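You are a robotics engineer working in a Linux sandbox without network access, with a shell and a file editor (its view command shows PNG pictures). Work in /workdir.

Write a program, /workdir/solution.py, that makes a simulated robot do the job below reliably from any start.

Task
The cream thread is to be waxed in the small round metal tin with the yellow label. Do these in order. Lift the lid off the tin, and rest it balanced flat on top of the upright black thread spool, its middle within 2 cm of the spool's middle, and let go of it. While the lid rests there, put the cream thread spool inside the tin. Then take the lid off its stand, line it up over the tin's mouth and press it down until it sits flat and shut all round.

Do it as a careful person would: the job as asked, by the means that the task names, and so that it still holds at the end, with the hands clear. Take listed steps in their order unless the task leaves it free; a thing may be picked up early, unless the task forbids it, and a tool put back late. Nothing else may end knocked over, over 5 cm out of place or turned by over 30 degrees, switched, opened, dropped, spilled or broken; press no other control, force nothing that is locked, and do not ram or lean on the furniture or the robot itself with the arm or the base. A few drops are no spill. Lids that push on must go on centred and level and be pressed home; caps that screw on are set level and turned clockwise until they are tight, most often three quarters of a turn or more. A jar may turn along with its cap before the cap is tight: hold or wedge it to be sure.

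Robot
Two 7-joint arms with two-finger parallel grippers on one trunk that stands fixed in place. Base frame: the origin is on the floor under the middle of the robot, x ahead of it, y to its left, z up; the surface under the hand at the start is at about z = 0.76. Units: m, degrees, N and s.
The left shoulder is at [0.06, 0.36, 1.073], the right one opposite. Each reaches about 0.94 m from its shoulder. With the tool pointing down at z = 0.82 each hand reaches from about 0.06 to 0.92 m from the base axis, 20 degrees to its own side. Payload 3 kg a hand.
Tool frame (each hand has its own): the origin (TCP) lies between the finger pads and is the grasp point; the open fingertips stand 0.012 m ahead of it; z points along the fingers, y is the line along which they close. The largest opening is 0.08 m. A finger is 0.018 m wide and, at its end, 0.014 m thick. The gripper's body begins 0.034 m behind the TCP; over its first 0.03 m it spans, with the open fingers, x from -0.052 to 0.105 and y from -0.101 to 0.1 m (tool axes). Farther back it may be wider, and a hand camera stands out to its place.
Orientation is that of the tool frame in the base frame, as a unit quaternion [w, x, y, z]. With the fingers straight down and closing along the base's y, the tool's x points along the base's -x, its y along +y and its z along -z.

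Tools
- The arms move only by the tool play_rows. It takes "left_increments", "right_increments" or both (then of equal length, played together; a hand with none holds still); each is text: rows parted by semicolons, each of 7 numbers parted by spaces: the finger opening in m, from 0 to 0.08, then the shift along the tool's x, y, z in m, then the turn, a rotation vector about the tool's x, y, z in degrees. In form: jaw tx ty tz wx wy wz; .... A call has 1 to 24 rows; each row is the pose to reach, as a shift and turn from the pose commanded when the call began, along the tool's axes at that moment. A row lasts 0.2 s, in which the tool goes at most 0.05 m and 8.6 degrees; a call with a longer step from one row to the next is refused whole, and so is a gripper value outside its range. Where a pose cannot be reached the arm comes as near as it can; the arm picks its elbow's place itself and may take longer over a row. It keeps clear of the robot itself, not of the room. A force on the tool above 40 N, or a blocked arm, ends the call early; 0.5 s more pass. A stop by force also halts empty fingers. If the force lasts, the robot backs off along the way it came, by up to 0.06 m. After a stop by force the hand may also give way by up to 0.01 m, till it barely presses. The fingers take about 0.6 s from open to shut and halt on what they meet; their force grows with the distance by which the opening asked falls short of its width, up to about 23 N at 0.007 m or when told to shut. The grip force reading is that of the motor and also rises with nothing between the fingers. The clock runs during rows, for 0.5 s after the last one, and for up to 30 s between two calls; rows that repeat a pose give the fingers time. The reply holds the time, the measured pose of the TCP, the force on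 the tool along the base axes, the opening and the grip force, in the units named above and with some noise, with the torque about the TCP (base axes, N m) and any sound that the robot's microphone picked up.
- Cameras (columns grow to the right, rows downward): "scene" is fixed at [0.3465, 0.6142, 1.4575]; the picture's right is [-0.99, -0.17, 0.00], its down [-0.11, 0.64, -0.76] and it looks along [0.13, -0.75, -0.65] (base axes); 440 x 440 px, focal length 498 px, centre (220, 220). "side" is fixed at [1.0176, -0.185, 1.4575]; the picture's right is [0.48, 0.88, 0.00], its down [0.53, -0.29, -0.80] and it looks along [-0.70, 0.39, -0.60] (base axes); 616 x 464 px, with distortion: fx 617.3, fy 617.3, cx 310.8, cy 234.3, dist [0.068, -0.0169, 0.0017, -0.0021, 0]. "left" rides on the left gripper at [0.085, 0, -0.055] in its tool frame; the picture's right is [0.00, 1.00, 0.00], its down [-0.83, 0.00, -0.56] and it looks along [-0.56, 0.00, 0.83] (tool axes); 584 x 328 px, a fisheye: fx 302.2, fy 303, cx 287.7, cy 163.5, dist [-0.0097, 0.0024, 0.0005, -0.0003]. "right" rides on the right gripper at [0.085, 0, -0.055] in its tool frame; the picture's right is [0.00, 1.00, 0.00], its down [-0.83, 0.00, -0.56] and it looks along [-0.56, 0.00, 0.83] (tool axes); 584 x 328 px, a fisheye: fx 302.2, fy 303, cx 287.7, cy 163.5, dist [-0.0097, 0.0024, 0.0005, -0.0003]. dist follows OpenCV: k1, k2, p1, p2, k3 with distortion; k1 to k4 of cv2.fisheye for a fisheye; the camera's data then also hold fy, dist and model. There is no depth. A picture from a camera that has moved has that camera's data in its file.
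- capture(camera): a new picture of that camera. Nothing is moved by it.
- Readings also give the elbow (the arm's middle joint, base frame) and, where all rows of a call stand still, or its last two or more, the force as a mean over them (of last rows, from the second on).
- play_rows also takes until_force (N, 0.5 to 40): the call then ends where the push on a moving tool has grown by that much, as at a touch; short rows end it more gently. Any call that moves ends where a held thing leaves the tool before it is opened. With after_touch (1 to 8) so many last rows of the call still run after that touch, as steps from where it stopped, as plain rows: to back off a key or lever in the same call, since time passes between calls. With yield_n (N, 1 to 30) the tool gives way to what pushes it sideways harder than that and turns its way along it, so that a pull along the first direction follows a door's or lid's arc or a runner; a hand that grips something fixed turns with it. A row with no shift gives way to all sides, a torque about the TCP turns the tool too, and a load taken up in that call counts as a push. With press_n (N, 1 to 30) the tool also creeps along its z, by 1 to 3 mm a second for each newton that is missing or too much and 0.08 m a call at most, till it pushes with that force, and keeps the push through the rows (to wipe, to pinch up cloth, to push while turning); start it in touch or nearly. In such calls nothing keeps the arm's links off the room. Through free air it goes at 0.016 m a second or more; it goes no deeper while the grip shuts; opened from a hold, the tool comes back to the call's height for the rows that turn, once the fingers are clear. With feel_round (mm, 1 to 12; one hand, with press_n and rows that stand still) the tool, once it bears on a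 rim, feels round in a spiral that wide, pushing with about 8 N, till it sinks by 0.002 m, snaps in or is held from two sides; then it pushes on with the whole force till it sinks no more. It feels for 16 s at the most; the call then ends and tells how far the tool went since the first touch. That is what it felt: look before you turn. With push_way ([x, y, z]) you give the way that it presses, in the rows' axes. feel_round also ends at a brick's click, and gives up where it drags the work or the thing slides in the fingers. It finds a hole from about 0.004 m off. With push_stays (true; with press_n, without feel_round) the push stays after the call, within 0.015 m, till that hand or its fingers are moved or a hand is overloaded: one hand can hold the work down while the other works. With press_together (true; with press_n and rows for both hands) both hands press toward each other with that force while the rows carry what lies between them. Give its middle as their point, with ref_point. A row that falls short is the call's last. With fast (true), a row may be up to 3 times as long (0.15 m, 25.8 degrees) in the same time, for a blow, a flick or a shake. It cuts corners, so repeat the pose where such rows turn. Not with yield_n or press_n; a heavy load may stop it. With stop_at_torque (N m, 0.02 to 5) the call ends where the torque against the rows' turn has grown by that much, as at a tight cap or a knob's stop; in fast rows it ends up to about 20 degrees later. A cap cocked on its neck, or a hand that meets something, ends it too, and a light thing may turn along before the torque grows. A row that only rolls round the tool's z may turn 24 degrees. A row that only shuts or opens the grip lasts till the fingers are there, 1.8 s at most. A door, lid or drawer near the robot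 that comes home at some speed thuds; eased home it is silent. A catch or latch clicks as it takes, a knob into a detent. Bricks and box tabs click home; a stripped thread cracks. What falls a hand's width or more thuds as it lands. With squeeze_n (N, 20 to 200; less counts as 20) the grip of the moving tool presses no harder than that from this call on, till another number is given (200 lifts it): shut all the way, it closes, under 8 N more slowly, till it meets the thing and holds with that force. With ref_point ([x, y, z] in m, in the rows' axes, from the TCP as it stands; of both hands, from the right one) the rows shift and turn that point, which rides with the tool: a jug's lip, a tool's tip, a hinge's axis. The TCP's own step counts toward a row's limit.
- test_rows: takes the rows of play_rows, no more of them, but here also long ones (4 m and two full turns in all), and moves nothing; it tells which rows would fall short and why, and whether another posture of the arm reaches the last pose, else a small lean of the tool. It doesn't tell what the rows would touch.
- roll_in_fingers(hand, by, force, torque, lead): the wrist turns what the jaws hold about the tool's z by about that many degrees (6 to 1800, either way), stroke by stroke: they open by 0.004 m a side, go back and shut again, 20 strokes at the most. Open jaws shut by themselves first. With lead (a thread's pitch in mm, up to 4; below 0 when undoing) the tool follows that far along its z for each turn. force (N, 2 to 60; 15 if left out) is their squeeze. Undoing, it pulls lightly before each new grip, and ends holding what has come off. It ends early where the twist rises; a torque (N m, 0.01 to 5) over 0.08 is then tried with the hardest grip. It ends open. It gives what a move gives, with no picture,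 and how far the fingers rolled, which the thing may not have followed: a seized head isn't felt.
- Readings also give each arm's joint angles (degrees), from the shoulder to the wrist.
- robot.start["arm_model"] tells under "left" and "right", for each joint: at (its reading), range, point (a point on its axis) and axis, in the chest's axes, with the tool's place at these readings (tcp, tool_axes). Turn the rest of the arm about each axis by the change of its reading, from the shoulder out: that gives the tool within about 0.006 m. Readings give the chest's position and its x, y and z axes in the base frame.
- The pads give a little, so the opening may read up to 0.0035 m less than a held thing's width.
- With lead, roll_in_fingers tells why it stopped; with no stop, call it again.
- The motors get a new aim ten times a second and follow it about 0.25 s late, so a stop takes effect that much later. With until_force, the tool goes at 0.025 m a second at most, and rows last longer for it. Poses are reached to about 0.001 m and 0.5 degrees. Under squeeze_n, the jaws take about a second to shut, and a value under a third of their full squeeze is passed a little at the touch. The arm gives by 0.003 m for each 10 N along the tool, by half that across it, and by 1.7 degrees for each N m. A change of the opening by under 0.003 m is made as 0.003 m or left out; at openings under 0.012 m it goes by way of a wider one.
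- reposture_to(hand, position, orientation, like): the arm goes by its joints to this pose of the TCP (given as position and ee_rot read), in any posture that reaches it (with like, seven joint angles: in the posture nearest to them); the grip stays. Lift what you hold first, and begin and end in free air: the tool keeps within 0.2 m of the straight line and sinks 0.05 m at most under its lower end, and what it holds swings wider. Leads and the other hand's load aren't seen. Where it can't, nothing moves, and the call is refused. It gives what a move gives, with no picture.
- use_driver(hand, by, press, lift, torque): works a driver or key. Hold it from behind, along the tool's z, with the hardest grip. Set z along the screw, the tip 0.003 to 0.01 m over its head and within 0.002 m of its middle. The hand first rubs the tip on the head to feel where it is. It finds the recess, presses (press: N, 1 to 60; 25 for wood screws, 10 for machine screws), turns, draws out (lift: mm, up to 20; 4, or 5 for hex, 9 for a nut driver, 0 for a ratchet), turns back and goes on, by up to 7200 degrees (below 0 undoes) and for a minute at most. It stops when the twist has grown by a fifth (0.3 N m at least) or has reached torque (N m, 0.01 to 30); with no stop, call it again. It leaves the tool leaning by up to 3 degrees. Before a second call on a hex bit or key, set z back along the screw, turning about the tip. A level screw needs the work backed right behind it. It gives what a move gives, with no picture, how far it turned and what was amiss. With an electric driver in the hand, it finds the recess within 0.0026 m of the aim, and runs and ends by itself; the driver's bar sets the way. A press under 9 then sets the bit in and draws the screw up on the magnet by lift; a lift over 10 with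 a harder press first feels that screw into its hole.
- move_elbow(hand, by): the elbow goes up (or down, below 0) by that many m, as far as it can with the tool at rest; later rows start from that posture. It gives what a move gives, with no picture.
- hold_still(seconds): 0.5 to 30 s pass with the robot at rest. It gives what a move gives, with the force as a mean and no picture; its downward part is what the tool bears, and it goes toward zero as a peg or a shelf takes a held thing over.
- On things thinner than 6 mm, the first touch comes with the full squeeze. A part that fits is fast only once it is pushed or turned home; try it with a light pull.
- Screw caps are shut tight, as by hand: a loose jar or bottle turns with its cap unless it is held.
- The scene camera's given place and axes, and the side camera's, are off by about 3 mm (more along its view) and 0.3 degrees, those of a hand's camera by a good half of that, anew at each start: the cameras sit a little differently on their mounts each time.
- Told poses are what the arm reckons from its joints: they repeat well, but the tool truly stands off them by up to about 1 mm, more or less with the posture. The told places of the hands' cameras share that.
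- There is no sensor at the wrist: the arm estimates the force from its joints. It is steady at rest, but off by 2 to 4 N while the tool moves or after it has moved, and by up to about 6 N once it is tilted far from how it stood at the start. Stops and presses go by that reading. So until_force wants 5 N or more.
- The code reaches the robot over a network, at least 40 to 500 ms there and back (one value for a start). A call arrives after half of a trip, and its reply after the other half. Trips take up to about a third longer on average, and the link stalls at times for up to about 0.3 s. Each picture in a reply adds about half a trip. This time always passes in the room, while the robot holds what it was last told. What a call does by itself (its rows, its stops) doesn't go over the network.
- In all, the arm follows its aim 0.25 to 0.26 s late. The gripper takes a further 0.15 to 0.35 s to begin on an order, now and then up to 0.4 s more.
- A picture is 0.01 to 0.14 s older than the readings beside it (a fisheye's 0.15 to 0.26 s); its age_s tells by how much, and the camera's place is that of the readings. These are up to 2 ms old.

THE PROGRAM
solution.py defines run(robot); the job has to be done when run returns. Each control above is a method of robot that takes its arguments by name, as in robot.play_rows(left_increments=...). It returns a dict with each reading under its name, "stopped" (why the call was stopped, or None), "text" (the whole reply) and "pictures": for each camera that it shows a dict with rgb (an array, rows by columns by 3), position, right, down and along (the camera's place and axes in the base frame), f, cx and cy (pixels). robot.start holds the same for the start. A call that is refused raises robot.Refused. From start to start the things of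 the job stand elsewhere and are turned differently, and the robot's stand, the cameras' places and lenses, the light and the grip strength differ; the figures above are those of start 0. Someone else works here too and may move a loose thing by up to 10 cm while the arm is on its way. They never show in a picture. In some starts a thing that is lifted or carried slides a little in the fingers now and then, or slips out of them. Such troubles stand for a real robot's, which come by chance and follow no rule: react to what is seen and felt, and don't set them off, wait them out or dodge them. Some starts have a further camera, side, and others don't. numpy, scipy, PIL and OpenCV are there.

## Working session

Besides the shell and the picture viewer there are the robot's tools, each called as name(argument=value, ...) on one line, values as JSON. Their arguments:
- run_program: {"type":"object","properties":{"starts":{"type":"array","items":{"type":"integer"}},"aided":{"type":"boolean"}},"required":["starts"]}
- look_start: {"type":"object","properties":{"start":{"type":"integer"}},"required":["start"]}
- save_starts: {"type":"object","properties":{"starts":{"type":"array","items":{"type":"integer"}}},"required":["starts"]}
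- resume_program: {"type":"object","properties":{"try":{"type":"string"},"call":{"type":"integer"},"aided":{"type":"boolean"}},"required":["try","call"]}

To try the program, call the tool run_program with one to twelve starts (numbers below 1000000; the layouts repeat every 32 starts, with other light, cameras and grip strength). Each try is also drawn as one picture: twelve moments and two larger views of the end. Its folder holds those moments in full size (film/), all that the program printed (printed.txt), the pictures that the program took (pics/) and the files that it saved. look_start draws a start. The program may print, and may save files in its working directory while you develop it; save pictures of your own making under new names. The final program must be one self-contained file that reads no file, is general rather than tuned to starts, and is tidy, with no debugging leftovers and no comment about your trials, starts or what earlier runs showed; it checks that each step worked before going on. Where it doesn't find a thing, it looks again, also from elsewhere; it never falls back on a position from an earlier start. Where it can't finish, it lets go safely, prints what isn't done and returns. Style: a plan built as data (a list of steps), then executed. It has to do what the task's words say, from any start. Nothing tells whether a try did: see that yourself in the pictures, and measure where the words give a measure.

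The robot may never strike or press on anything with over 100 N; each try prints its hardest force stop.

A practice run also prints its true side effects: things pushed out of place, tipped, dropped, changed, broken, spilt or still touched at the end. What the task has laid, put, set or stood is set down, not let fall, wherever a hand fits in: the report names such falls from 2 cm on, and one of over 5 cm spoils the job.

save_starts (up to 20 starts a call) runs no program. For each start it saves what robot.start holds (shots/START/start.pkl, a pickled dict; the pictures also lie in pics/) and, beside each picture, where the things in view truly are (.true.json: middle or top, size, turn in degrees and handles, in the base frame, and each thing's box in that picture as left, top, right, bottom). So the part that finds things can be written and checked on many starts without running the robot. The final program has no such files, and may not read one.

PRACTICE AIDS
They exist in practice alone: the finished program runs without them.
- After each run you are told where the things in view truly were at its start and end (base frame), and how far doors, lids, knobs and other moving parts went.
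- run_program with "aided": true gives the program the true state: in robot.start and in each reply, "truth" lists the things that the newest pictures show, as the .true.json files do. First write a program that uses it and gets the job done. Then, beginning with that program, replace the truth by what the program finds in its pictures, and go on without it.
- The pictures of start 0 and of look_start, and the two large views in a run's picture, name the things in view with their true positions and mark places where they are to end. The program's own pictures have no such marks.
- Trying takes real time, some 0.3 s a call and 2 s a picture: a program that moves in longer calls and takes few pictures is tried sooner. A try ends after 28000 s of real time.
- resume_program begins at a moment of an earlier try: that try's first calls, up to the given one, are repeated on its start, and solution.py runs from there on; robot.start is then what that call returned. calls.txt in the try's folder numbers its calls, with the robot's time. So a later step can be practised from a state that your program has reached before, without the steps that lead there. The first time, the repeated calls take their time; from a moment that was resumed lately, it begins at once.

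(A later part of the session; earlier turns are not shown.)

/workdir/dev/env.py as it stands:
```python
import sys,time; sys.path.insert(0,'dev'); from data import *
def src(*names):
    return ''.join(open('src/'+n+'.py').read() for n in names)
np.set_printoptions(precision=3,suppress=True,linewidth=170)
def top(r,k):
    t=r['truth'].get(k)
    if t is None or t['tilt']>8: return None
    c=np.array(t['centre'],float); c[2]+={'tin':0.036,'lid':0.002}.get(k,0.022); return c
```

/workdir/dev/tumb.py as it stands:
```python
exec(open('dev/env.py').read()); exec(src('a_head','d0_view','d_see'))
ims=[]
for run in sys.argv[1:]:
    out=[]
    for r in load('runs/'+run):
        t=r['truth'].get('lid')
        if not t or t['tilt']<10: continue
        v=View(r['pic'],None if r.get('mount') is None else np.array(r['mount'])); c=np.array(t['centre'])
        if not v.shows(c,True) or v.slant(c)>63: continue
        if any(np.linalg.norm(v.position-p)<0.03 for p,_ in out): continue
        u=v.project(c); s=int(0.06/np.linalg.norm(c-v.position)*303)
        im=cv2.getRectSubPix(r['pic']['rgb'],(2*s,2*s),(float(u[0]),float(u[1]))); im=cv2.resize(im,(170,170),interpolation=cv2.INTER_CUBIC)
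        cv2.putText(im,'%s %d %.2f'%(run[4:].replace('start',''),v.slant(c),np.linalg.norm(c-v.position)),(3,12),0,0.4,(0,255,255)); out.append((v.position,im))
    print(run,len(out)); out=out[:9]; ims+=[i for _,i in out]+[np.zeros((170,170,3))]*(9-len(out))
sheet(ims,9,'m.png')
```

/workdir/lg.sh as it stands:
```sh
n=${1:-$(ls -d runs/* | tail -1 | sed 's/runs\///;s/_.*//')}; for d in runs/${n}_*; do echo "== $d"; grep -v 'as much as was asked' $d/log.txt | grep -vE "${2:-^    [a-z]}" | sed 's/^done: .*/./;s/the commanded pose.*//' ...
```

run_program(starts=[0,1,2,3,5,6,7,8,9,11,13,14], aided=true)

```text
start 0: the program ran to its end; ended at 356 s after 282 calls; force stops 0; side effects: none; picture: runs/037_start0/film.png
truly, at the start (base frame, m): small wax polish tin middle [0.462, 0.019, 0.795], turned -79.0 degrees; lid middle [0.462, 0.019, 0.833], turned -79.0 degrees; thread spool middle [0.451, 0.139, 0.781], turned 149.0 degrees; thread spool middle [0.457, -0.058, 0.781], turned -164.0 degrees; vice jaw middle [0.62, -0.318, 0.815], slid to 0.0 (shut 0.0, open 0.012); vice screw middle [0.62, -0.397, 0.812], turned to 0.0 degrees (shut 0.0, open 1440.0); sanding disc middle [0.832, -0.25, 0.835], turned to 0.0 degrees (shut 0.0, open 360.0); barred wing feather middle [0.669, 0.336, 0.764], turned -21.0 degrees; waste quill stub middle [0.586, -0.178, 0.766], turned -81.0 degrees; wooden stirring stick middle [0.695, -0.215, 0.761], turned -98.0 degrees; tin scrap dish middle [0.58, -0.17, 0.772], turned -90.0 degrees; white goose feather middle [0.68, 0.154, 0.77], turned -1.0 degrees; waste quill stub middle [0.598, -0.162, 0.766], turned -69.0 degrees; waste quill stub middle [0.562, -0.178, 0.766], turned -105.0 degrees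; waste quill stub middle [0.574, -0.162, 0.766], turned -93.0 degrees; speckled pheasant feather middle [0.691, 0.347, 0.763], turned -11.0 degrees
truly, at the end (base frame, m): small wax polish tin middle [0.462, 0.018, 0.795], turned -78.0 degrees; lid middle [0.462, 0.018, 0.833], turned -14.0 degrees; thread spool middle [0.454, 0.127, 0.781], turned 144.0 degrees; thread spool middle [0.464, 0.018, 0.785], turned -74.0 degrees; thread spool middle [0.39, 0.35, 0.781], turned -90.0 degrees; vice screw middle [0.62, -0.397, 0.812], turned to 0.0 degrees (shut 0.0, open 1440.0); dark grey feather middle [0.582, 0.44, 0.763], turned 65.0 degrees; thick quill rail middle [0.631, 0.485, 0.762], turned -112.0 degrees; vice jaw middle [0.62, -0.318, 0.815], slid to 0.0 (shut 0.0, open 0.012); small spotted feather middle [0.66, 0.475, 0.763], turned 6.0 degrees; pencil middle [0.625, 0.725, 0.764], turned 3.0 degrees; straight long quill middle [0.68, 0.452, 0.763], turned 2.0 degrees; pointed clear quill tube middle [0.69, 0.518, 0.762], turned -92.0 degrees
truly, parts that move: vice jaw slides from 0 (shut) to 12 (open) mm: 0 at the start, 0 to 0 on the way, 0 at the end; vice screw turns from 0 (shut) to 1440 (open) degrees: 0 at the start, 0 to 0 on the way, 0 at the end; sanding disc turns from 0 (shut) to 360 (open) degrees: 0 at the start, 0 to 0 on the way, 0 at the end

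start 1: the program ran to its end; ended at 431 s after 283 calls; force stops 0; side effects: none; picture: runs/037_start1/film.png
truly, at the start (base frame, m): small wax polish tin middle [0.38, -0.211, 0.795], turned -99.0 degrees; lid middle [0.38, -0.211, 0.833], turned -99.0 degrees; thread spool middle [0.357, 0.024, 0.781], turned 55.0 degrees; thread spool middle [0.45, -0.117, 0.781], turned 77.0 degrees; vice screw middle [0.57, -0.497, 0.812], turned to 0.0 degrees (shut 0.0, open 1440.0); vice jaw middle [0.57, -0.418, 0.815], slid to 0.0 (shut 0.0, open 0.012); thread spool middle [0.34, 0.25, 0.781], turned -90.0 degrees; white soaking dish middle [0.545, -0.13, 0.78], turned -90.0 degrees; long feather tray middle [0.63, 0.015, 0.77], turned -90.0 degrees; barred tail feather middle [0.634, 0.013, 0.77], turned 0.0 degrees; white goose feather middle [0.63, 0.054, 0.77], turned -1.0 degrees; black-tipped feather middle [0.638, -0.026, 0.769], turned 1.0 degrees; barred wing feather middle [0.619, 0.236, 0.764], turned -21.0 degrees
truly, at the end (base frame, m): small wax polish tin middle [0.38, -0.214, 0.795], turned -99.0 degrees; lid middle [0.38, -0.214, 0.833], turned -105.0 degrees; thread spool middle [0.357, 0.024, 0.781], turned 55.0 degrees; thread spool middle [0.38, -0.214, 0.785], turned 77.0 degrees; vice screw middle [0.57, -0.497, 0.812], turned to 0.0 degrees (shut 0.0, open 1440.0); vice jaw middle [0.57, -0.418, 0.815], slid to 0.0 (shut 0.0, open 0.012); pencil middle [0.575, 0.625, 0.764], turned 3.0 degrees; dark grey feather middle [0.532, 0.34, 0.763], turned 65.0 degrees; plywood gluing jig middle [0.545, 0.735, 0.765], turned -90.0 degrees; thick quill rail middle [0.581, 0.385, 0.762], turned -112.0 degrees; thread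 spool middle [0.34, 0.25, 0.781], turned -90.0 degrees; waste quill stub middle [0.512, -0.278, 0.766], turned -105.0 degrees; small spotted feather middle [0.61, 0.375, 0.763], turned 6.0 degrees; waste quill stub middle [0.536, -0.278, 0.766], turned -81.0 degrees; tin scrap dish middle [0.53, -0.27, 0.772], turned -90.0 degrees; curved long quill middle [0.65, 0.391, 0.762], turned -4.0 degrees
truly, parts that move: vice screw turns from 0 (shut) to 1440 (open) degrees: 0 at the start, 0 to 0 on the way, 0 at the end; vice jaw slides from 0 (shut) to 12 (open) mm: 0 at the start, 0 to 0 on the way, 0 at the end; sanding disc turns from 0 (shut) to 360 (open) degrees: 0 at the start, 0 to 0 on the way, 0 at the end

start 2: the program ran to its end; ended at 348 s after 280 calls; force stops 0; side effects: wax tin/cap was dropped, not set down; picture: runs/037_start2/film.png
truly, at the start (base frame, m): small wax polish tin middle [0.277, -0.112, 0.795], turned -89.0 degrees; lid middle [0.277, -0.112, 0.833], turned -89.0 degrees; thread spool middle [0.451, 0.163, 0.781], turned 136.0 degrees; thread spool middle [0.382, -0.312, 0.781], turned 102.0 degrees; white goose feather middle [0.63, 0.054, 0.77], turned -1.0 degrees; vice jaw middle [0.57, -0.418, 0.815], slid to 0.0 (shut 0.0, open 0.012); barred tail feather middle [0.634, 0.013, 0.77], turned 0.0 degrees; long feather tray middle [0.63, 0.015, 0.77], turned -90.0 degrees; barred wing feather middle [0.619, 0.236, 0.764], turned -21.0 degrees; black-tipped feather middle [0.638, -0.026, 0.769], turned 1.0 degrees; vice screw middle [0.57, -0.497, 0.812], turned to 0.0 degrees (shut 0.0, open 1440.0); speckled pheasant feather middle [0.641, 0.247, 0.763], turned -11.0 degrees; small pointed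 feather middle [0.707, 0.229, 0.761], turned -127.0 degrees; tan downy feather middle [0.645, 0.262, 0.764], turned -12.0 degrees; small mottled feather middle [0.69, 0.252, 0.76], turned 26.0 degrees; grey goose feather middle [0.677, 0.261, 0.762], turned 39.0 degrees
truly, at the end (base frame, m): small wax polish tin middle [0.276, -0.112, 0.795], turned -88.0 degrees; lid middle [0.446, 0.135, 0.788], turned -113.0 degrees; thread spool middle [0.447, 0.164, 0.781], turned 135.0 degrees; thread spool middle [0.382, -0.312, 0.781], turned 102.0 degrees; vice screw middle [0.57, -0.497, 0.812], turned to 0.0 degrees (shut 0.0, open 1440.0); vice jaw middle [0.57, -0.418, 0.815], slid to 0.0 (shut 0.0, open 0.012); pencil middle [0.575, 0.625, 0.764], turned 3.0 degrees; dark grey feather middle [0.532, 0.34, 0.763], turned 65.0 degrees; thick quill rail middle [0.581, 0.385, 0.762], turned -112.0 degrees; thread spool middle [0.34, 0.25, 0.781], turned -90.0 degrees; pointed clear quill tube middle [0.64, 0.418, 0.762], turned -92.0 degrees; small spotted feather middle [0.61, 0.375, 0.763], turned 6.0 degrees; tin scrap dish middle [0.53, -0.27, 0.772], turned -90.0 degrees; curved long quill middle [0.65, 0.391, 0.762], turned -4.0 degrees; straight long quill middle [0.63, 0.352, 0.763], turned 2.0 degrees
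truly, parts that move: vice jaw slides from 0 (shut) to 12 (open) mm: 0 at the start, 0 to 0 on the way, 0 at the end; vice screw turns from 0 (shut) to 1440 (open) degrees: 0 at the start, 0 to 0 on the way, 0 at the end

start 3: the program ran to its end; ended at 386 s after 309 calls; force stops 0; side effects: none; picture: runs/037_start3/film.png
truly, at the start (base frame, m): small wax polish tin middle [0.373, -0.031, 0.795], turned 86.0 degrees; lid middle [0.373, -0.031, 0.833], turned 86.0 degrees; thread spool middle [0.489, 0.133, 0.781], turned -133.0 degrees; thread spool middle [0.468, -0.15, 0.781], turned 6.0 degrees; barred wing feather middle [0.669, 0.286, 0.764], turned -21.0 degrees; speckled pheasant feather middle [0.691, 0.297, 0.763], turned -11.0 degrees; tan downy feather middle [0.696, 0.312, 0.764], turned -12.0 degrees; grey goose feather middle [0.727, 0.311, 0.762], turned 39.0 degrees; white goose feather middle [0.68, 0.104, 0.77], turned -1.0 degrees; small pointed feather middle [0.758, 0.279, 0.761], turned -127.0 degrees; small mottled feather middle [0.74, 0.302, 0.76], turned 26.0 degrees; grey down feather middle [0.747, 0.322, 0.764], turned -51.0 degrees; small rust feather middle [0.759, 0.299, 0.76], turned -41.0 degrees; vice jaw middle [0.62, -0.368, 0.815], slid to 0.0 (shut 0.0, open 0.012); short quill rail middle [0.707, 0.38, 0.762], turned -92.0 degrees; barred tail feather middle [0.684, 0.063, 0.77], turned 0.0 degrees
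truly, at the end (base frame, m): small wax polish tin middle [0.374, -0.031, 0.795], turned 86.0 degrees; lid middle [0.374, -0.031, 0.833], turned -36.0 degrees; thread spool middle [0.501, 0.132, 0.781], turned -132.0 degrees; thread spool middle [0.379, -0.033, 0.785], turned -5.0 degrees; vice screw middle [0.62, -0.447, 0.812], turned to 0.0 degrees (shut 0.0, open 1440.0); thread spool middle [0.39, 0.3, 0.781], turned -90.0 degrees; vice jaw middle [0.62, -0.368, 0.815], slid to 0.0 (shut 0.0, open 0.012); dark grey feather middle [0.583, 0.39, 0.763], turned 65.0 degrees; thick quill rail middle [0.631, 0.435, 0.762], turned -112.0 degrees; pencil middle [0.625, 0.675, 0.764], turned 3.0 degrees; small spotted feather middle [0.66, 0.425, 0.763], turned 6.0 degrees; pointed clear quill tube middle [0.69, 0.468, 0.762], turned -92.0 degrees
truly, parts that move: vice jaw slides from 0 (shut) to 12 (open) mm: 0 at the start, 0 to 0 on the way, 0 at the end; vice screw turns from 0 (shut) to 1440 (open) degrees: 0 at the start, 0 to 0 on the way, 0 at the end

start 5: the program ran to its end; ended at 325 s after 243 calls; force stops 0; side effects: none; picture: runs/037_start5/film.png
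truly, at the start (base frame, m): small wax polish tin middle [0.419, -0.105, 0.795], turned -47.0 degrees; lid middle [0.419, -0.105, 0.833], turned -47.0 degrees; thread spool middle [0.368, 0.053, 0.781], turned -98.0 degrees; thread spool middle [0.409, -0.239, 0.781], turned -76.0 degrees; vice jaw middle [0.57, -0.418, 0.815], slid to 0.0 (shut 0.0, open 0.012); barred wing feather middle [0.619, 0.236, 0.764], turned -21.0 degrees; white goose feather middle [0.63, 0.054, 0.77], turned -1.0 degrees; vice screw middle [0.57, -0.497, 0.812], turned to 0.0 degrees (shut 0.0, open 1440.0); speckled pheasant feather middle [0.641, 0.247, 0.763], turned -11.0 degrees; waste quill stub middle [0.512, -0.278, 0.766], turned -105.0 degrees; tan downy feather middle [0.645, 0.262, 0.764], turned -12.0 degrees; tin scrap dish middle [0.53, -0.27, 0.772], turned -90.0 degrees; waste quill stub middle [0.536, -0.278, 0.766], turned -81.0 degrees; waste quill stub middle [0.524, -0.262, 0.766], turned -93.0 degrees; grey goose feather middle [0.677, 0.261, 0.762], turned 39.0 degrees; barred tail feather middle [0.634, 0.013, 0.77], turned 0.0 degrees
truly, at the end (base frame, m): small wax polish tin middle [0.419, -0.106, 0.795], turned -47.0 degrees; lid middle [0.419, -0.106, 0.833], turned -98.0 degrees; thread spool middle [0.364, 0.054, 0.781], turned -116.0 degrees; thread spool middle [0.419, -0.106, 0.785], turned -76.0 degrees; vice screw middle [0.57, -0.497, 0.812], turned to 0.0 degrees (shut 0.0, open 1440.0); vice jaw middle [0.57, -0.418, 0.815], slid to 0.0 (shut 0.0, open 0.012); dark grey feather middle [0.532, 0.34, 0.763], turned 65.0 degrees; thick quill rail middle [0.581, 0.385, 0.762], turned -112.0 degrees; waste quill stub middle [0.512, -0.278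, 0.766], turned -105.0 degrees; small spotted feather middle [0.61, 0.375, 0.763], turned 6.0 degrees; waste quill stub middle [0.536, -0.278, 0.766], turned -81.0 degrees; tin scrap dish middle [0.53, -0.27, 0.772], turned -90.0 degrees; curved long quill middle [0.65, 0.391, 0.762], turned -4.0 degrees; straight long quill middle [0.63, 0.352, 0.763], turned 2.0 degrees
truly, parts that move: vice jaw slides from 0 (shut) to 12 (open) mm: 0 at the start, 0 to 0 on the way, 0 at the end; vice screw turns from 0 (shut) to 1440 (open) degrees: 0 at the start, 0 to 0 on the way, 0 at the end

start 6: the program ran to its end; ended at 332 s after 266 calls; force stops 0; side effects: none; picture: runs/037_start6/film.png
truly, at the start (base frame, m): small wax polish tin middle [0.412, 0.071, 0.795], turned -17.0 degrees; lid middle [0.412, 0.071, 0.833], turned -17.0 degrees; thread spool middle [0.372, 0.26, 0.781], turned -115.0 degrees; thread spool middle [0.36, -0.078, 0.781], turned 108.0 degrees; barred wing feather middle [0.619, 0.336, 0.764], turned -21.0 degrees; tan downy feather middle [0.646, 0.362, 0.764], turned -12.0 degrees; speckled pheasant feather middle [0.641, 0.347, 0.763], turned -11.0 degrees; grey goose feather middle [0.677, 0.361, 0.762], turned 39.0 degrees; straight long quill middle [0.63, 0.452, 0.763], turned 2.0 degrees; dark grey feather middle [0.533, 0.44, 0.763], turned 65.0 degrees; short quill rail middle [0.657, 0.43, 0.762], turned -92.0 degrees; grey down feather middle [0.697, 0.373, 0.764], turned -51.0 degrees; small mottled feather middle [0.69, 0.352, 0.76], turned 26.0 degrees; tiny grey feather middle [0.687, 0.326, 0.76], turned 52.0 degrees; small spotted feather middle [0.61, 0.475, 0.763], turned 6.0 degrees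; thick quill rail middle [0.581, 0.485, 0.762], turned -112.0 degrees
truly, at the end (base frame, m): small wax polish tin middle [0.412, 0.075, 0.795], turned -16.0 degrees; lid middle [0.51, 0.166, 0.782], turned -86.0 degrees; thread spool middle [0.372, 0.26, 0.781], turned -115.0 degrees; thread spool middle [0.36, -0.078, 0.781], turned 108.0 degrees; thread spool middle [0.34, 0.35, 0.781], turned -90.0 degrees; vice screw middle [0.57, -0.397, 0.812], turned to 0.0 degrees (shut 0.0, open 1440.0); dark grey feather middle [0.533, 0.44, 0.763], turned 65.0 degrees; thick quill rail middle [0.581, 0.485, 0.762], turned -112.0 degrees; vice jaw middle [0.57, -0.318, 0.815], slid to 0.0 (shut 0.0, open 0.012); small spotted feather middle [0.61, 0.475, 0.763], turned 6.0 degrees; straight long quill middle [0.63, 0.452, 0.763], turned 2.0 degrees; pencil middle [0.575, 0.725, 0.764], turned 3.0 degrees; curved long quill middle [0.65, 0.491, 0.762], turned -4.0 degrees; short quill rail middle [0.657, 0.43, 0.762], turned -92.0 degrees; tan downy feather middle [0.646, 0.362, 0.764], turned -12.0 degrees; barred wing feather middle [0.619, 0.336, 0.764], turned -21.0 degrees
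truly, parts that move: vice screw turns from 0 (shut) to 1440 (open) degrees: 0 at the start, 0 to 0 on the way, 0 at the end; vice jaw slides from 0 (shut) to 12 (open) mm: 0 at the start, 0 to 0 on the way, 0 at the end

start 7: the program ran to its end; ended at 429 s after 281 calls; force stops 0; side effects: none; picture: runs/037_start7/film.png
truly, at the start (base frame, m): small wax polish tin middle [0.437, -0.074, 0.795], turned -6.0 degrees; lid middle [0.437, -0.074, 0.833], turned -6.0 degrees; thread spool middle [0.413, 0.157, 0.781], turned -46.0 degrees; thread spool middle [0.388, -0.264, 0.781], turned 2.0 degrees; vice jaw middle [0.57, -0.368, 0.815], slid to 0.0 (shut 0.0, open 0.012); vice screw middle [0.57, -0.447, 0.812], turned to 0.0 degrees (shut 0.0, open 1440.0); sanding disc middle [0.782, -0.3, 0.835], turned to 0.0 degrees (shut 0.0, open 360.0); wooden stirring stick middle [0.645, -0.265, 0.761], turned -98.0 degrees; waste quill stub middle [0.536, -0.228, 0.766], turned -81.0 degrees; tin scrap dish middle [0.53, -0.22, 0.772], turned -90.0 degrees; waste quill stub middle [0.548, -0.212, 0.766], turned -69.0 degrees; waste quill stub middle [0.512, -0.228, 0.766], turned -105.0 degrees; waste quill stub middle [0.524, -0.212, 0.766], turned -93.0 degrees; sanding block middle [0.655, -0.16, 0.776], turned -80.0 degrees; white goose feather middle [0.63, 0.104, 0.77], turned -1.0 degrees; barred wing feather middle [0.619, 0.286, 0.764], turned -21.0 degrees
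truly, at the end (base frame, m): small wax polish tin middle [0.437, -0.076, 0.795], turned -6.0 degrees; lid middle [0.437, -0.076, 0.833], turned -93.0 degrees; thread spool middle [0.413, 0.157, 0.781], turned -46.0 degrees; thread spool middle [0.439, -0.076, 0.785], turned -42.0 degrees; vice screw middle [0.57, -0.447, 0.812], turned to 0.0 degrees (shut 0.0, open 1440.0); vice jaw middle [0.57, -0.368, 0.815], slid to 0.0 (shut 0.0, open 0.012); dark grey feather middle [0.533, 0.39, 0.763], turned 65.0 degrees; thread spool middle [0.34, 0.3, 0.781], turned -90.0 degrees; thick quill rail middle [0.581, 0.435, 0.762], turned -112.0 degrees; small spotted feather middle [0.61, 0.425, 0.763], turned 6.0 degrees; pointed clear quill tube middle [0.64, 0.468, 0.762], turned -92.0 degrees; straight long quill middle [0.63, 0.402, 0.763], turned 2.0 degrees; curved long quill middle [0.65, 0.441, 0.762], turned -4.0 degrees; plywood gluing jig middle [0.545, 0.785, 0.765], turned -90.0 degrees
truly, parts that move: vice jaw slides from 0 (shut) to 12 (open) mm: 0 at the start, 0 to 0 on the way, 0 at the end; vice screw turns from 0 (shut) to 1440 (open) degrees: 0 at the start, 0 to 0 on the way, 0 at the end; sanding disc turns from 0 (shut) to 360 (open) degrees: 0 at the start, 0 to 0 on the way, 0 at the end

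start 8: the program ran to its end; ended at 572 s after 446 calls; force stops 0; side effects: wax tin/cap was dropped, not set down; picture: runs/037_start8/film.png
truly, at the start (base frame, m): small wax polish tin middle [0.36, -0.011, 0.795], turned -163.0 degrees; lid middle [0.36, -0.011, 0.833], turned -163.0 degrees; thread spool middle [0.428, 0.218, 0.781], turned -17.0 degrees; thread spool middle [0.466, -0.179, 0.781], turned 106.0 degrees; vice jaw middle [0.62, -0.368, 0.815], slid to 0.0 (shut 0.0, open 0.012); white goose feather middle [0.68, 0.104, 0.77], turned -1.0 degrees; barred wing feather middle [0.669, 0.286, 0.764], turned -21.0 degrees; tin scrap dish middle [0.58, -0.22, 0.772], turned -90.0 degrees; waste quill stub middle [0.586, -0.228, 0.766], turned -81.0 degrees; waste quill stub middle [0.574, -0.212, 0.766], turned -93.0 degrees; waste quill stub middle [0.598, -0.212, 0.766], turned -69.0 degrees; waste quill stub middle [0.562, -0.228, 0.766], turned -105.0 degrees; barred tail feather middle [0.684, 0.063, 0.77], turned 0.0 degrees; long feather tray middle [0.68, 0.065, 0.77], turned -90.0 degrees; speckled pheasant feather middle [0.691, 0.297, 0.763], turned -11.0 degrees; tan downy feather middle [0.696, 0.312, 0.764], turned -12.0 degrees
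truly, at the end (base frame, m): small wax polish tin middle [0.36, -0.013, 0.795], turned -163.0 degrees; lid middle [0.444, 0.209, 0.794], turned -135.0 degrees; thread spool middle [0.428, 0.219, 0.781], turned -24.0 degrees; thread spool middle [0.359, -0.014, 0.785], turned 154.0 degrees; vice screw middle [0.62, -0.447, 0.812], turned to 0.0 degrees (shut 0.0, open 1440.0); thread spool middle [0.39, 0.3, 0.781], turned -90.0 degrees; vice jaw middle [0.62, -0.368, 0.815], slid to 0.0 (shut 0.0, open 0.012); dark grey feather middle [0.583, 0.39, 0.763], turned 65.0 degrees; thick quill rail middle [0.631, 0.435, 0.762], turned -112.0 degrees; pencil middle [0.625, 0.675, 0.764], turned 3.0 degrees; small spotted feather middle [0.66, 0.425, 0.763], turned 6.0 degrees; pointed clear quill tube middle [0.69, 0.468, 0.762], turned -92.0 degrees
truly, parts that move: vice jaw slides from 0 (shut) to 12 (open) mm: 0 at the start, 0 to 0 on the way, 0 at the end; vice screw turns from 0 (shut) to 1440 (open) degrees: 0 at the start, 0 to 0 on the way, 0 at the end; sanding disc turns from 0 (shut) to 360 (open) degrees: 0 at the start, 0 to 0 on the way, 0 at the end

start 9: the program ran to its end; ended at 464 s after 281 calls; force stops 1, the hardest at 40 N; side effects: none; picture: runs/037_start9/film.png
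truly, at the start (base frame, m): small wax polish tin middle [0.428, 0.003, 0.795], turned -12.0 degrees; lid middle [0.428, 0.003, 0.833], turned -12.0 degrees; thread spool middle [0.371, 0.184, 0.781], turned -42.0 degrees; thread spool middle [0.43, -0.163, 0.781], turned -16.0 degrees; tin scrap dish middle [0.53, -0.22, 0.772], turned -90.0 degrees; waste quill stub middle [0.524, -0.212, 0.766], turned -93.0 degrees; waste quill stub middle [0.512, -0.228, 0.766], turned -105.0 degrees; waste quill stub middle [0.536, -0.228, 0.766], turned -81.0 degrees; waste quill stub middle [0.548, -0.212, 0.766], turned -69.0 degrees; vice jaw middle [0.57, -0.368, 0.815], slid to 0.0 (shut 0.0, open 0.012); barred wing feather middle [0.619, 0.286, 0.764], turned -21.0 degrees; white goose feather middle [0.63, 0.104, 0.77], turned -1.0 degrees; white soaking dish middle [0.545, -0.08, 0.78], turned -90.0 degrees; barred tail feather middle [0.634, 0.063, 0.77], turned 0.0 degrees; long feather tray middle [0.63, 0.065, 0.77], turned -90.0 degrees; speckled pheasant feather middle [0.641, 0.297, 0.763], turned -11.0 degrees
truly, at the end (base frame, m): small wax polish tin middle [0.427, 0.002, 0.795], turned -12.0 degrees; lid middle [0.427, 0.002, 0.833], turned 125.0 degrees; thread spool middle [0.376, 0.189, 0.781], turned -42.0 degrees; thread spool middle [0.427, 0.002, 0.785], turned -16.0 degrees; vice screw middle [0.57, -0.447, 0.812], turned to 0.0 degrees (shut 0.0, open 1440.0); vice jaw middle [0.57, -0.368, 0.815], slid to 0.0 (shut 0.0, open 0.012); dark grey feather middle [0.533, 0.39, 0.763], turned 65.0 degrees; thread spool middle [0.34, 0.3, 0.781], turned -90.0 degrees; thick quill rail middle [0.581, 0.435, 0.762], turned -112.0 degrees; pencil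 middle [0.575, 0.675, 0.764], turned 3.0 degrees; small spotted feather middle [0.61, 0.425, 0.763], turned 6.0 degrees; pointed clear quill tube middle [0.64, 0.468, 0.762], turned -92.0 degrees; straight long quill middle [0.63, 0.402, 0.763], turned 2.0 degrees; curved long quill middle [0.65, 0.441, 0.762], turned -4.0 degrees; thin clear quill tube middle [0.642, 0.399, 0.761], turned -54.0 degrees
truly, parts that move: vice jaw slides from 0 (shut) to 12 (open) mm: 0 at the start, 0 to 0 on the way, 0 at the end; vice screw turns from 0 (shut) to 1440 (open) degrees: 0 at the start, 0 to 0 on the way, 0 at the end

start 11: the program ran to its end; ended at 461 s after 315 calls; force stops 0; side effects: none; picture: runs/037_start11/film.png
truly, at the start (base frame, m): small wax polish tin middle [0.367, -0.051, 0.795], turned 26.0 degrees; lid middle [0.367, -0.051, 0.833], turned 26.0 degrees; thread spool middle [0.436, 0.161, 0.781], turned -132.0 degrees; thread spool middle [0.373, -0.181, 0.781], turned -119.0 degrees; vice jaw middle [0.57, -0.418, 0.815], slid to 0.0 (shut 0.0, open 0.012); tin scrap dish middle [0.53, -0.27, 0.772], turned -90.0 degrees; waste quill stub middle [0.536, -0.278, 0.766], turned -81.0 degrees; waste quill stub middle [0.512, -0.278, 0.766], turned -105.0 degrees; waste quill stub middle [0.524, -0.262, 0.766], turned -93.0 degrees; waste quill stub middle [0.548, -0.262, 0.766], turned -69.0 degrees; vice screw middle [0.57, -0.497, 0.812], turned to 0.0 degrees (shut 0.0, open 1440.0); wooden stirring stick middle [0.645, -0.315, 0.761], turned -98.0 degrees; sanding block middle [0.655, -0.21, 0.776], turned -80.0 degrees; sanding disc middle [0.782, -0.35, 0.835], turned to 0.0 degrees (shut 0.0, open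 360.0); white soaking dish middle [0.545, -0.13, 0.78], turned -90.0 degrees; barred wing feather middle [0.619, 0.236, 0.764], turned -21.0 degrees
truly, at the end (base frame, m): small wax polish tin middle [0.367, -0.052, 0.795], turned 26.0 degrees; lid middle [0.367, -0.052, 0.833], turned 78.0 degrees; thread spool middle [0.436, 0.161, 0.781], turned -132.0 degrees; thread spool middle [0.368, -0.051, 0.785], turned -119.0 degrees; vice screw middle [0.57, -0.497, 0.812], turned to 0.0 degrees (shut 0.0, open 1440.0); vice jaw middle [0.57, -0.418, 0.815], slid to 0.0 (shut 0.0, open 0.012); quill sliver middle [0.5, -0.34, 0.76], turned -124.0 degrees; dark grey feather middle [0.532, 0.34, 0.763], turned 65.0 degrees; thick quill rail middle [0.581, 0.385, 0.762], turned -112.0 degrees; thread spool middle [0.34, 0.25, 0.781], turned -90.0 degrees; waste quill stub middle [0.512, -0.278, 0.766], turned -105.0 degrees; small spotted feather middle [0.61, 0.375, 0.763], turned 6.0 degrees; waste quill stub middle [0.536, -0.278, 0.766], turned -81.0 degrees; tin scrap dish middle [0.53, -0.27, 0.772], turned -90.0 degrees; curved long quill middle [0.65, 0.391, 0.762], turned -4.0 degrees; straight long quill middle [0.63, 0.352, 0.763], turned 2.0 degrees
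truly, parts that move: vice jaw slides from 0 (shut) to 12 (open) mm: 0 at the start, 0 to 0 on the way, 0 at the end; vice screw turns from 0 (shut) to 1440 (open) degrees: 0 at the start, 0 to 0 on the way, 0 at the end; sanding disc turns from 0 (shut) to 360 (open) degrees: 0 at the start, 0 to 0 on the way, 0 at the end

start 13: the program ran to its end; ended at 537 s after 363 calls; force stops 0; side effects: none; picture: runs/037_start13/film.png
truly, at the start (base frame, m): small wax polish tin middle [0.315, -0.095, 0.795], turned 45.0 degrees; lid middle [0.315, -0.095, 0.833], turned 45.0 degrees; thread spool middle [0.415, 0.201, 0.781], turned 87.0 degrees; thread spool middle [0.443, -0.116, 0.781], turned -165.0 degrees; vice jaw middle [0.62, -0.368, 0.815], slid to 0.0 (shut 0.0, open 0.012); vice screw middle [0.62, -0.447, 0.812], turned to 0.0 degrees (shut 0.0, open 1440.0); waste quill stub middle [0.562, -0.228, 0.766], turned -105.0 degrees; waste quill stub middle [0.586, -0.228, 0.766], turned -81.0 degrees; tin scrap dish middle [0.58, -0.22, 0.772], turned -90.0 degrees; waste quill stub middle [0.574, -0.212, 0.766], turned -93.0 degrees; waste quill stub middle [0.598, -0.212, 0.766], turned -69.0 degrees; wooden stirring stick middle [0.695, -0.265, 0.761], turned -98.0 degrees; white goose feather middle [0.68, 0.104, 0.77], turned -1.0 degrees; barred tail feather middle [0.684, 0.063, 0.77], turned 0.0 degrees; long feather tray middle [0.68, 0.065, 0.77], turned -90.0 degrees; sanding disc middle [0.832, -0.3, 0.835], turned to 0.0 degrees (shut 0.0, open 360.0)
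truly, at the end (base frame, m): small wax polish tin middle [0.316, -0.094, 0.795], turned 45.0 degrees; lid middle [0.316, -0.094, 0.833], turned 48.0 degrees; thread spool middle [0.415, 0.201, 0.781], turned 87.0 degrees; thread spool middle [0.317, -0.093, 0.785], turned 149.0 degrees; vice screw middle [0.62, -0.447, 0.812], turned to 0.0 degrees (shut 0.0, open 1440.0); thread spool middle [0.39, 0.3, 0.781], turned -90.0 degrees; vice jaw middle [0.62, -0.368, 0.815], slid to 0.0 (shut 0.0, open 0.012); dark grey feather middle [0.582, 0.39, 0.763], turned 65.0 degrees; thick quill rail middle [0.631, 0.435, 0.762], turned -112.0 degrees; pencil middle [0.625, 0.675, 0.764], turned 3.0 degrees; small spotted feather middle [0.66, 0.425, 0.763], turned 6.0 degrees; pointed clear quill tube middle [0.69, 0.468, 0.762], turned -92.0 degrees
truly, parts that move: vice jaw slides from 0 (shut) to 12 (open) mm: 0 at the start, 0 to 0 on the way, 0 at the end; vice screw turns from 0 (shut) to 1440 (open) degrees: 0 at the start, 0 to 0 on the way, 0 at the end; sanding disc turns from 0 (shut) to 360 (open) degrees: 0 at the start, 0 to 0 on the way, 0 at the end; lamp shade turns from 0 (shut) to 50 (open) degrees: -0 at the start, -0 to -0 on the way, -0 at the end

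start 14: the program ran to its end; ended at 345 s after 254 calls; force stops 0; side effects: none; picture: runs/037_start14/film.png
truly, at the start (base frame, m): small wax polish tin middle [0.438, -0.073, 0.795], turned -48.0 degrees; lid middle [0.438, -0.073, 0.833], turned -48.0 degrees; thread spool middle [0.453, 0.267, 0.781], turned 114.0 degrees; thread spool middle [0.453, -0.219, 0.781], turned -94.0 degrees; vice jaw middle [0.62, -0.368, 0.815], slid to 0.0 (shut 0.0, open 0.012); vice screw middle [0.62, -0.447, 0.812], turned to 0.0 degrees (shut 0.0, open 1440.0); thread spool middle [0.39, 0.3, 0.781], turned -90.0 degrees; barred wing feather middle [0.669, 0.286, 0.764], turned -21.0 degrees; sanding disc middle [0.832, -0.3, 0.835], turned to 0.0 degrees (shut 0.0, open 360.0); tan downy feather middle [0.696, 0.312, 0.764], turned -12.0 degrees; tin scrap dish middle [0.58, -0.22, 0.772], turned -90.0 degrees; lamp shade middle [0.912, 0.163, 1.183], turned to -0.0 degrees (shut 0.0, open 50.0); speckled pheasant feather middle [0.691, 0.297, 0.763], turned -11.0 degrees; white goose feather middle [0.68, 0.104, 0.77], turned -1.0 degrees; dark grey feather middle [0.583, 0.39, 0.763], turned 65.0 degrees; waste quill stub middle [0.598, -0.212, 0.766], turned -69.0 degrees
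truly, at the end (base frame, m): small wax polish tin middle [0.438, -0.072, 0.795], turned -48.0 degrees; lid middle [0.438, -0.072, 0.833], turned 102.0 degrees; thread spool middle [0.454, 0.268, 0.781], turned 114.0 degrees; thread spool middle [0.438, -0.073, 0.785], turned -94.0 degrees; vice screw middle [0.62, -0.447, 0.812], turned to 0.0 degrees (shut 0.0, open 1440.0); thread spool middle [0.39, 0.3, 0.781], turned -90.0 degrees; vice jaw middle [0.62, -0.368, 0.815], slid to 0.0 (shut 0.0, open 0.012); dark grey feather middle [0.583, 0.39, 0.763], turned 65.0 degrees; thick quill rail middle [0.631, 0.435, 0.762], turned -112.0 degrees; pencil middle [0.625, 0.675, 0.764], turned 3.0 degrees; small spotted feather middle [0.66, 0.425, 0.763], turned 6.0 degrees
truly, parts that move: vice jaw slides from 0 (shut) to 12 (open) mm: 0 at the start, 0 to 0 on the way, 0 at the end; vice screw turns from 0 (shut) to 1440 (open) degrees: 0 at the start, 0 to 0 on the way, 0 at the end; sanding disc turns from 0 (shut) to 360 (open) degrees: 0 at the start, 0 to 0 on the way, 0 at the end; lamp shade turns from 0 (shut) to 50 (open) degrees: -0 at the start, -0 to -0 on the way, -0 at the end
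```

```bash
cd /workdir && sh lg.sh 037 | grep -v '^$' | cut -c1-900
```

```text
== runs/037_start0
FAULT 0 ('edge', 'black', 'black', 0.022, 90) . . STOP stopped in row 3 (right hand): the held thing left the tool; rest the lid on the black spool: the lid has slipped out of the fingers . . . . . 
== runs/037_start1
FAULT 1 ('edge', 'black', 'black', 0.03, -90) . . DROPPED [([0.362, -0.071, 0.762], 180)] rest the lid on the black spool: the lid has slipped out of the fingers . . . . . 
== runs/037_start11
FAULT 11 ('edge', 'black', 'tin', 0.063, 90) . . DROPPED [([0.368, 0.037, 0.762], 180)] rest the lid on the black spool: the lid has slipped out of the fingers rest the lid on the black spool: the lid is no longer where it was rest the lid on the black spool: the lid is no longer where it was rest the lid on the black spool: something has come in the way . . . . . 
== runs/037_start13
FAULT 13 ('edge', 'black', 'black', 0.044, -90) . . DROPPED [([0.41, 0.13, 0.762], 180)] rest the lid on the black spool: the lid has slipped out of the fingers . . STOP stopped in row 3 (left hand): the held thing left the tool; lay the lid on the tin: the lid has slipped out of the fingers lay the lid on the tin: the tin has moved STOP stopped in row 3 (left hand): the held thing left the tool; THUD move lay the lid on the tin: the lid has slipped out of the fingers . . . 
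== runs/037_start14
FAULT 14 ('edge', 'tin', 'tin', 0.04, 90) . . . . DROPPED [([0.457, 0.044, 0.762], 180)] lay the lid on the tin: the lid has slipped out of the fingers . . . 
== runs/037_start2
FAULT 2 ('edge', 'black', 'black', 0.038, 0) . . DROPPED [([0.446, 0.135, 0.788], 49)] rest the lid on the black spool: the lid has slipped out of the fingers rest the lid on the black spool: the lid is no longer where it was rest the lid on the black spool: the lid is no longer where it was rest the lid on the black spool: the lid is no longer where it was rest the lid on the black spool: the lid is no longer where it was rest the lid on the black spool: the lid is no longer where it was not done: rest the lid on the black spool; put the cream spool in the tin; lay the lid on the tin; press the lid shut; take the hands away 
== runs/037_start3
FAULT 3 ('edge', 'tin', 'black', 0.026, 180) . . . put the cream spool in the tin: the cream spool is not in the grip put the cream spool in the tin: the cream is no longer where it was . DROPPED [([0.412, 0.137, 0.762], 180)] lay the lid on the tin: the lid has slipped out of the fingers lay the lid on the tin: the lid lies off centre . . . 
== runs/037_start5
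FAULT 5 ('edge', 'black', 'tin', 0.045, 90) . . DROPPED [([0.382, 0.107, 0.762], 0)] rest the lid on the black spool: the lid has slipped out of the fingers . . . . . 
== runs/037_start6
FAULT 6 ('edge', 'black', 'tin', 0.055, 45) . . DROPPED [([0.51, 0.166, 0.782], 180)] rest the lid on the black spool: the lid has slipped out of the fingers rest the lid on the black spool: the lid is no longer where it was rest the lid on the black spool: the lid is no longer where it was rest the lid on the black spool: the lid is no longer where it was rest the lid on the black spool: the lid is no longer where it was rest the lid on the black spool: the lid is no longer where it was not done: rest the lid on the black spool; put the cream spool in the tin; lay the lid on the tin; press the lid shut; take the hands away 
== runs/037_start7
FAULT 7 ('edge', 'tin', 'tin', 0.05, 135) . . . put the cream spool in the tin: the cream spool is not in the grip put the cream spool in the tin: the cream has moved . DROPPED [([0.295, 0.052, 0.762], 180)] lay the lid on the tin: the lid has slipped out of the fingers STOP stopped (left hand): the held thing left the tool; THUD travel lay the lid on the tin: the lid has slipped out of the fingers . . . 
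== runs/037_start8
FAULT 8 ('edge', 'tin', 'black', 0.034, -45) . . . put the cream spool in the tin: the cream has moved . DROPPED [([0.444, 0.209, 0.794], 69)] lay the lid on the tin: the lid has slipped out of the fingers lay the lid on the tin: not found: lid lay the lid on the tin: not found: lid lay the lid on the tin: not found: lid lay the lid on the tin: not found: lid lay the lid on the tin: not found: lid not done: lay the lid on the tin; press the lid shut; take the hands away 
== runs/037_start9
FAULT 9 ('edge', 'black', 'black', 0.018, -135) . . DROPPED [([0.293, 0.089, 0.762], 180)] rest the lid on the black spool: the lid has slipped out of the fingers . . . . . 
```

```bash
cd /workdir && for s in 9 13 7; do echo == $s; sed -n '/DROPPED/,/press the lid/p' runs/037_start$s/log.txt | cut -c1-170 | grep -v "look_for" | head -48; done; grep STOP runs/037_start9/trace.txt | cut -c1-200
```

```text
== 9
DROPPED [([0.293, 0.089, 0.762], 180)]
rest the lid on the black spool: the lid has slipped out of the fingers
    reach ('left', [((15, 0), 29)], 't=210')
    reach ('right', [((-45, 0), 10)], 't=210')
    sight l lid [0.2942 0.0889 0.7637] err [ 1.2 -0.1]
    sight l lid [0.2946 0.0889 0.7637] err [ 1.6 -0.1]
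    touch 0.7605
    set_jaw ((0.0,), 0.0696, ['pop'])
    set_jaw ((0.0,), 0.0696, ['pop'])
    set_jaw ((0.08,), 0.0795, ['pop'])
    held: grip [0.  0.  4.5] seen [ 0.1549 -0.6966  3.6308] true (array([-0.4,  0.6,  2.5]), 1)
    sight r tin [0.4269 0.0031 0.8309] err [-1.1  1.1]
    set_jaw ((0.08,), 0.0798, ['pop'])
    sight r lid [0.4269 0.0024 0.8365] err [-0.1  0.4]
    laid: seen [ 0.  -0.7] true [-1.  0.]
    reach ('right', [((-45, 0), 10), ((0, 0), 8)], 't=285')
    sight r lid [0.4264 0.0022 0.8365] err [-0.6  0.2]
    sight r lid [0.4264 0.0021 0.8365] err [-0.6  0.1]
    set_jaw ((0.0,), 0.0696, ['pop'])
    held: grip [0.4811 0.     7.0537] seen [ 0.2296 -1.1017  7.7544] true (array([-0.1, -0.3,  7.6]), 0)
    sight r tin [0.4257 0.0011 0.8309] err [-1.3 -0.9]
    held: grip [ 0.2296 -1.1017  7.7544] seen [ 1.3847 -0.1363  7.1132] true (array([ 0.5, -0.1,  7.6]), 0)
    sight r black [0.3753 0.1882 0.8029] err [-0.7 -0.8]
    touch 0.802
    set_jaw ((0.08,), 0.0798, ['pop'])
    sight r lid [0.3763 0.1876 0.8064] err [-0.7 -0.4]
done: rest the lid on the black spool
    reach ('left', [((0, 0), 6), ((0, 0), 5)], 't=332')
    sight l cream [ 0.4308 -0.1634  0.8029] err [ 0.8 -0.4]
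    sight l cream [ 0.4311 -0.1636  0.8029] err [ 1.1 -0.6]
    set_jaw ((0.0,), 0.027, ['pop'])
    sight l tin [0.428  0.0012 0.8309] err [ 1.  -0.8]
    set_jaw ((0.031,), 0.0309, ['pop'])
    set_jaw ((0.0,), 0.0, ['pop'])
done: put the cream spool in the tin
    reach ('right', [((0, 0), 6), ((-45, 0), 12)], 't=375')
    sight r lid [0.3761 0.1877 0.8064] err [-0.9 -0.3]
    sight r lid [0.3765 0.1876 0.8064] err [-0.5 -0.4]
    set_jaw ((0.0,), 0.069, ['pop'])
    held: grip [ 0.0968 -0.      4.2537] seen [-0.6555 -0.7654  4.4864] true (array([-0.6,  0.1,  4.1]), 1)
    sight r tin [0.4264 0.0027 0.8309] err [-0.6  0.7]
    set_jaw ((0.08,), 0.0801, ['pop'])
    sight r lid [0.4262 0.0027 0.8365] err [-0.8 -0.3]
    laid: seen [-0.2  0.1] true [0. 1.]
done: lay the lid on the tin
    reach ('left', [((0, 0), 5)], 't=418')
    sight l lid [0.4278 0.0021 0.8365] err [ 0.8 -0.9]
    sight l lid [0.4278 0.0022 0.8365] err [ 0.8 -0.8]
== 13
DROPPED [([0.41, 0.13, 0.762], 180)]
rest the lid on the black spool: the lid has slipped out of the fingers
    reach ('left', [((-60, 0), 23)], 't=180')
    reach ('right', [((-60, 14), 33)], 't=180')
    sight l lid [0.4099 0.1301 0.7629] err [-0.1  0.1]
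    sight l lid [0.4103 0.1293 0.7629] err [ 0.3 -0.7]
    touch 0.7599
    set_jaw ((0.0,), 0.0698, ['pop'])
    set_jaw ((0.0,), 0.0698, ['pop'])
    set_jaw ((0.08,), 0.0797, ['pop'])
    held: grip [4.712  0.     5.3395] seen [ 5.754  -1.5876  7.3052] true (array([ 5.1, -0.4,  5.9]), 1)
    sight r tin [ 0.3143 -0.0932  0.8304] err [-0.7  0.8]
    set_jaw ((0.08,), 0.08, ['pop'])
    sight r lid [ 0.314  -0.0935  0.836 ] err [-1.   0.5]
    laid: seen [-0.3 -0.3] true [0. 0.]
    reach ('left', [((-45, 14), 12), ((45, 14), 34)], 't=248')
    sight l lid [ 0.3144 -0.0947  0.836 ] err [-0.6 -0.7]
    sight l lid [ 0.3147 -0.0948  0.836 ] err [-0.3 -0.8]
    set_jaw ((0.0,), 0.0717, ['pop'])
    set_jaw ((0.08,), 0.08, ['pop'])
    set_jaw ((0.0,), 0.0688, ['pop'])
    held: grip [ 5.689  -0.      8.6816] seen [4.1905 0.558  9.096 ] true (array([6.3, 0.8, 7.7]), 0)
    sight l tin [ 0.3157 -0.0945  0.8304] err [ 0.7 -0.5]
    held: grip [4.1905 0.558  9.096 ] seen [ 4.859  -0.3599  8.0834] true (array([ 5.3, -0.1,  6.8]), 1)
    sight l black [0.4151 0.2016 0.8024] err [ 0.1 -0.4]
    touch 0.8041
    set_jaw ((0.08,), 0.0797, ['pop'])
    sight l lid [0.4149 0.2011 0.8059] err [-0.1 -0.9]
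done: rest the lid on the black spool
    reach ('left', [((0, 0), 6), ((-45, 0), 10)], 't=299')
    sight l cream [ 0.4437 -0.1151  0.8024] err [0.7 0.9]
    sight l cream [ 0.444  -0.1152  0.8024] err [1.  0.8]
    set_jaw ((0.0,), 0.0269, ['pop'])
    sight l tin [ 0.3158 -0.0931  0.8304] err [0.8 0.9]
    set_jaw ((0.031,), 0.031, ['pop'])
    set_jaw ((0.0,), 0.0, ['pop'])
done: put the cream spool in the tin
    reach ('left', [((0, 0), 25), ((-45, 0), 14)], 't=334')
    sight l lid [0.4151 0.2013 0.8059] err [ 0.1 -0.7]
    sight l lid [0.4155 0.2011 0.8059] err [ 0.5 -0.9]
    set_jaw ((0.0,), 0.0691, ['pop'])
    held: grip [-0.9472 -0.      4.7   ] seen [-2.1237  0.6758  8.4472] true (array([-0.4,  0.3,  7.9]), 0)
    sight l tin [ 0.3167 -0.0936  0.8304] err [ 0.7 -0.6]
    STOP stopped in row 3 (left hand): the held thing left the tool; the commanded pose is now the 
lay the lid on the tin: the lid has slipped out of the fingers
    reach ('left', [((-45, 0), 8), ((-45, 0), 8)], 't=376')
    sight l lid [ 0.3369 -0.085   0.836 ] err [-0.1  1. ]
    sight l lid [ 0.3364 -0.0847  0.836 ] err [-0.6  1.3]
== 7
DROPPED [([0.295, 0.052, 0.762], 180)]
lay the lid on the tin: the lid has slipped out of the fingers
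    reach ('left', [((0, 0), 23)], 't=301')
    reach ('right', [((0, 0), 11)], 't=301')
    sight l lid [0.2964 0.0516 0.7634] err [ 1.4 -0.4]
    sight l lid [0.2967 0.0514 0.7636] err [ 1.7 -0.6]
    touch 0.7603
    set_jaw ((0.0,), 0.0688, ['pop'])
    STOP stopped (left hand): the held thing left the tool; the commanded pose is now the measured 
    THUD travel
lay the lid on the tin: the lid has slipped out of the fingers
    reach ('left', [((45, 0), 13), ((0, 0), 8)], 't=350')
    sight l lid [ 0.334  -0.2103  0.7634] err [ 1.  -0.3]
    sight l lid [ 0.3339 -0.2104  0.7634] err [ 0.9 -0.4]
    touch 0.7603
    set_jaw ((0.0,), 0.0695, ['pop'])
    held: grip [ 0.4428 -0.      9.3362] seen [-0.6741  0.0632  9.3556] true (array([1.2, 0.2, 8.7]), 0)
    sight l tin [ 0.4381 -0.076   0.8309] err [ 1.1 -1. ]
    set_jaw ((0.08,), 0.0795, ['pop'])
    sight l lid [ 0.4384 -0.076   0.8365] err [ 1.4 -1. ]
    laid: seen [0.3 0. ] true [0. 0.]
done: lay the lid on the tin
    reach ('left', [((0, 0), 5)], 't=391')
    sight l lid [ 0.4377 -0.0757  0.8365] err [ 0.7 -0.7]
    sight l lid [ 0.4377 -0.0757  0.8365] err [ 0.7 -0.7]
    touch 0.8353
    touch 0.8354
    touch 0.8355
done: press the lid shut
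35.5 l touch/gauge_tin [0.4278 0.001  0.8324] miss [ 0.5 -0.9 15. ] 0.0 q [ 38.  17.   6. 134.  -3.  29.  46.] F [ 0.  0. -0.] gap 0.0000 STOP
37.0 l touch/gauge_tin [0.4278 0.001  0.8324] miss [ 0.4 -0.9 15. ] 0.0 q [ 38.  17.   6. 134.  -3.  29.  46.] F [ 0. -0. -1.] gap 0.0000 STOP
108.6 l touch/pull_lid [0.4303 0.0022 0.8443] miss [1.1 0.  5.8] 0.0 q [  -1.   46.   46.  102.  -12.   82. -144.] F [ 2. -0. -1.] gap 0.0444 STOP
110.0 l touch/pull_lid [0.4303 0.0022 0.8443] miss [ 1.2 -0.1  5.8] 0.0 q [  -1.   46.   46.  102.  -12.   82. -144.] F [ 2.  1. -1.] gap 0.0444 STOP
233.6 l touch/grip_lid [0.2946 0.0889 0.7659] miss [-0.4 -0.8  6.6] 0.0 q [-62. -30. 128. 154.  75.  24.  11.] F [-0. -2. -1.] gap 0.0801 STOP
234.9 l touch/grip_lid [0.2946 0.0889 0.7659] miss [-0.1  0.2  6.7] 0.0 q [-62. -30. 128. 154.  75.  24.  11.] F [-0.  0. -1.] gap 0.0801 STOP
323.1 r touch/rest_lid [0.3767 0.1884 0.8076] miss [ 0.5 -0.6  6.4] 0.0 q [ 56.  36.   4. 108.  -4.  37.  63.] F [2. 0. 2.] gap 0.0690 STOP
324.6 r touch/rest_lid [0.3767 0.1884 0.8076] miss [ 0.6 -0.3  6.4] 0.0 q [ 56.  36.   4. 108.  -4.  37.  63.] F [2. 0. 1.] gap 0.0690 STOP
444.5 l touch/press_lid [0.4478 0.0022 0.8433] miss [ 0.1 -0.3  4.1] 0.0 q [ 32.  19.  10. 132.  -7.  29.  48.] F [-0. -1. -0.] gap 0.0000 STOP
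446.1 l touch/press_lid [0.4478 0.0022 0.8433] miss [ 0.1 -0.3  4.1] 0.0 q [ 32.  19.  10. 132.  -7.  29.  48.] F [-0. -0.  0.] gap 0.0000 STOP
450.3 l touch/press_lid [0.418  0.0195 0.8434] miss [ 0.  -0.   4.2] 0.0 q [ 32.  14.  11. 139.  -6.  27.  48.] F [ 0.  1. -0.] gap 0.0000 STOP
451.8 l touch/press_lid [0.418  0.0195 0.8434] miss [ 0.  -0.   4.2] 0.0 q [ 32.  14.  11. 139.  -6.  27.  48.] F [ 0.  1. -0.] gap 0.0000 STOP
455.9 l touch/press_lid [ 0.418  -0.0151  0.8434] miss [-0.4  0.   3.8] 0.0 q [ 35.  18.  11. 134.  -7.  29.  52.] F [0. 0. 0.] gap 0.0000 STOP
457.3 l touch/press_lid [ 0.418  -0.0151  0.8434] miss [-0.5 -0.1  3.9] 0.0 q [ 35.  18.  11. 134.  -7.  29.  52.] F [-0. -1. -1.] gap 0.0000 STOP
```

```bash
cd /workdir && python dev/tumb.py 037_start2 037_start8 037_start6 037_start11 034_start38
```

```text
037_start2 21
037_start8 6
037_start6 14
037_start11 9
034_start38 7
```

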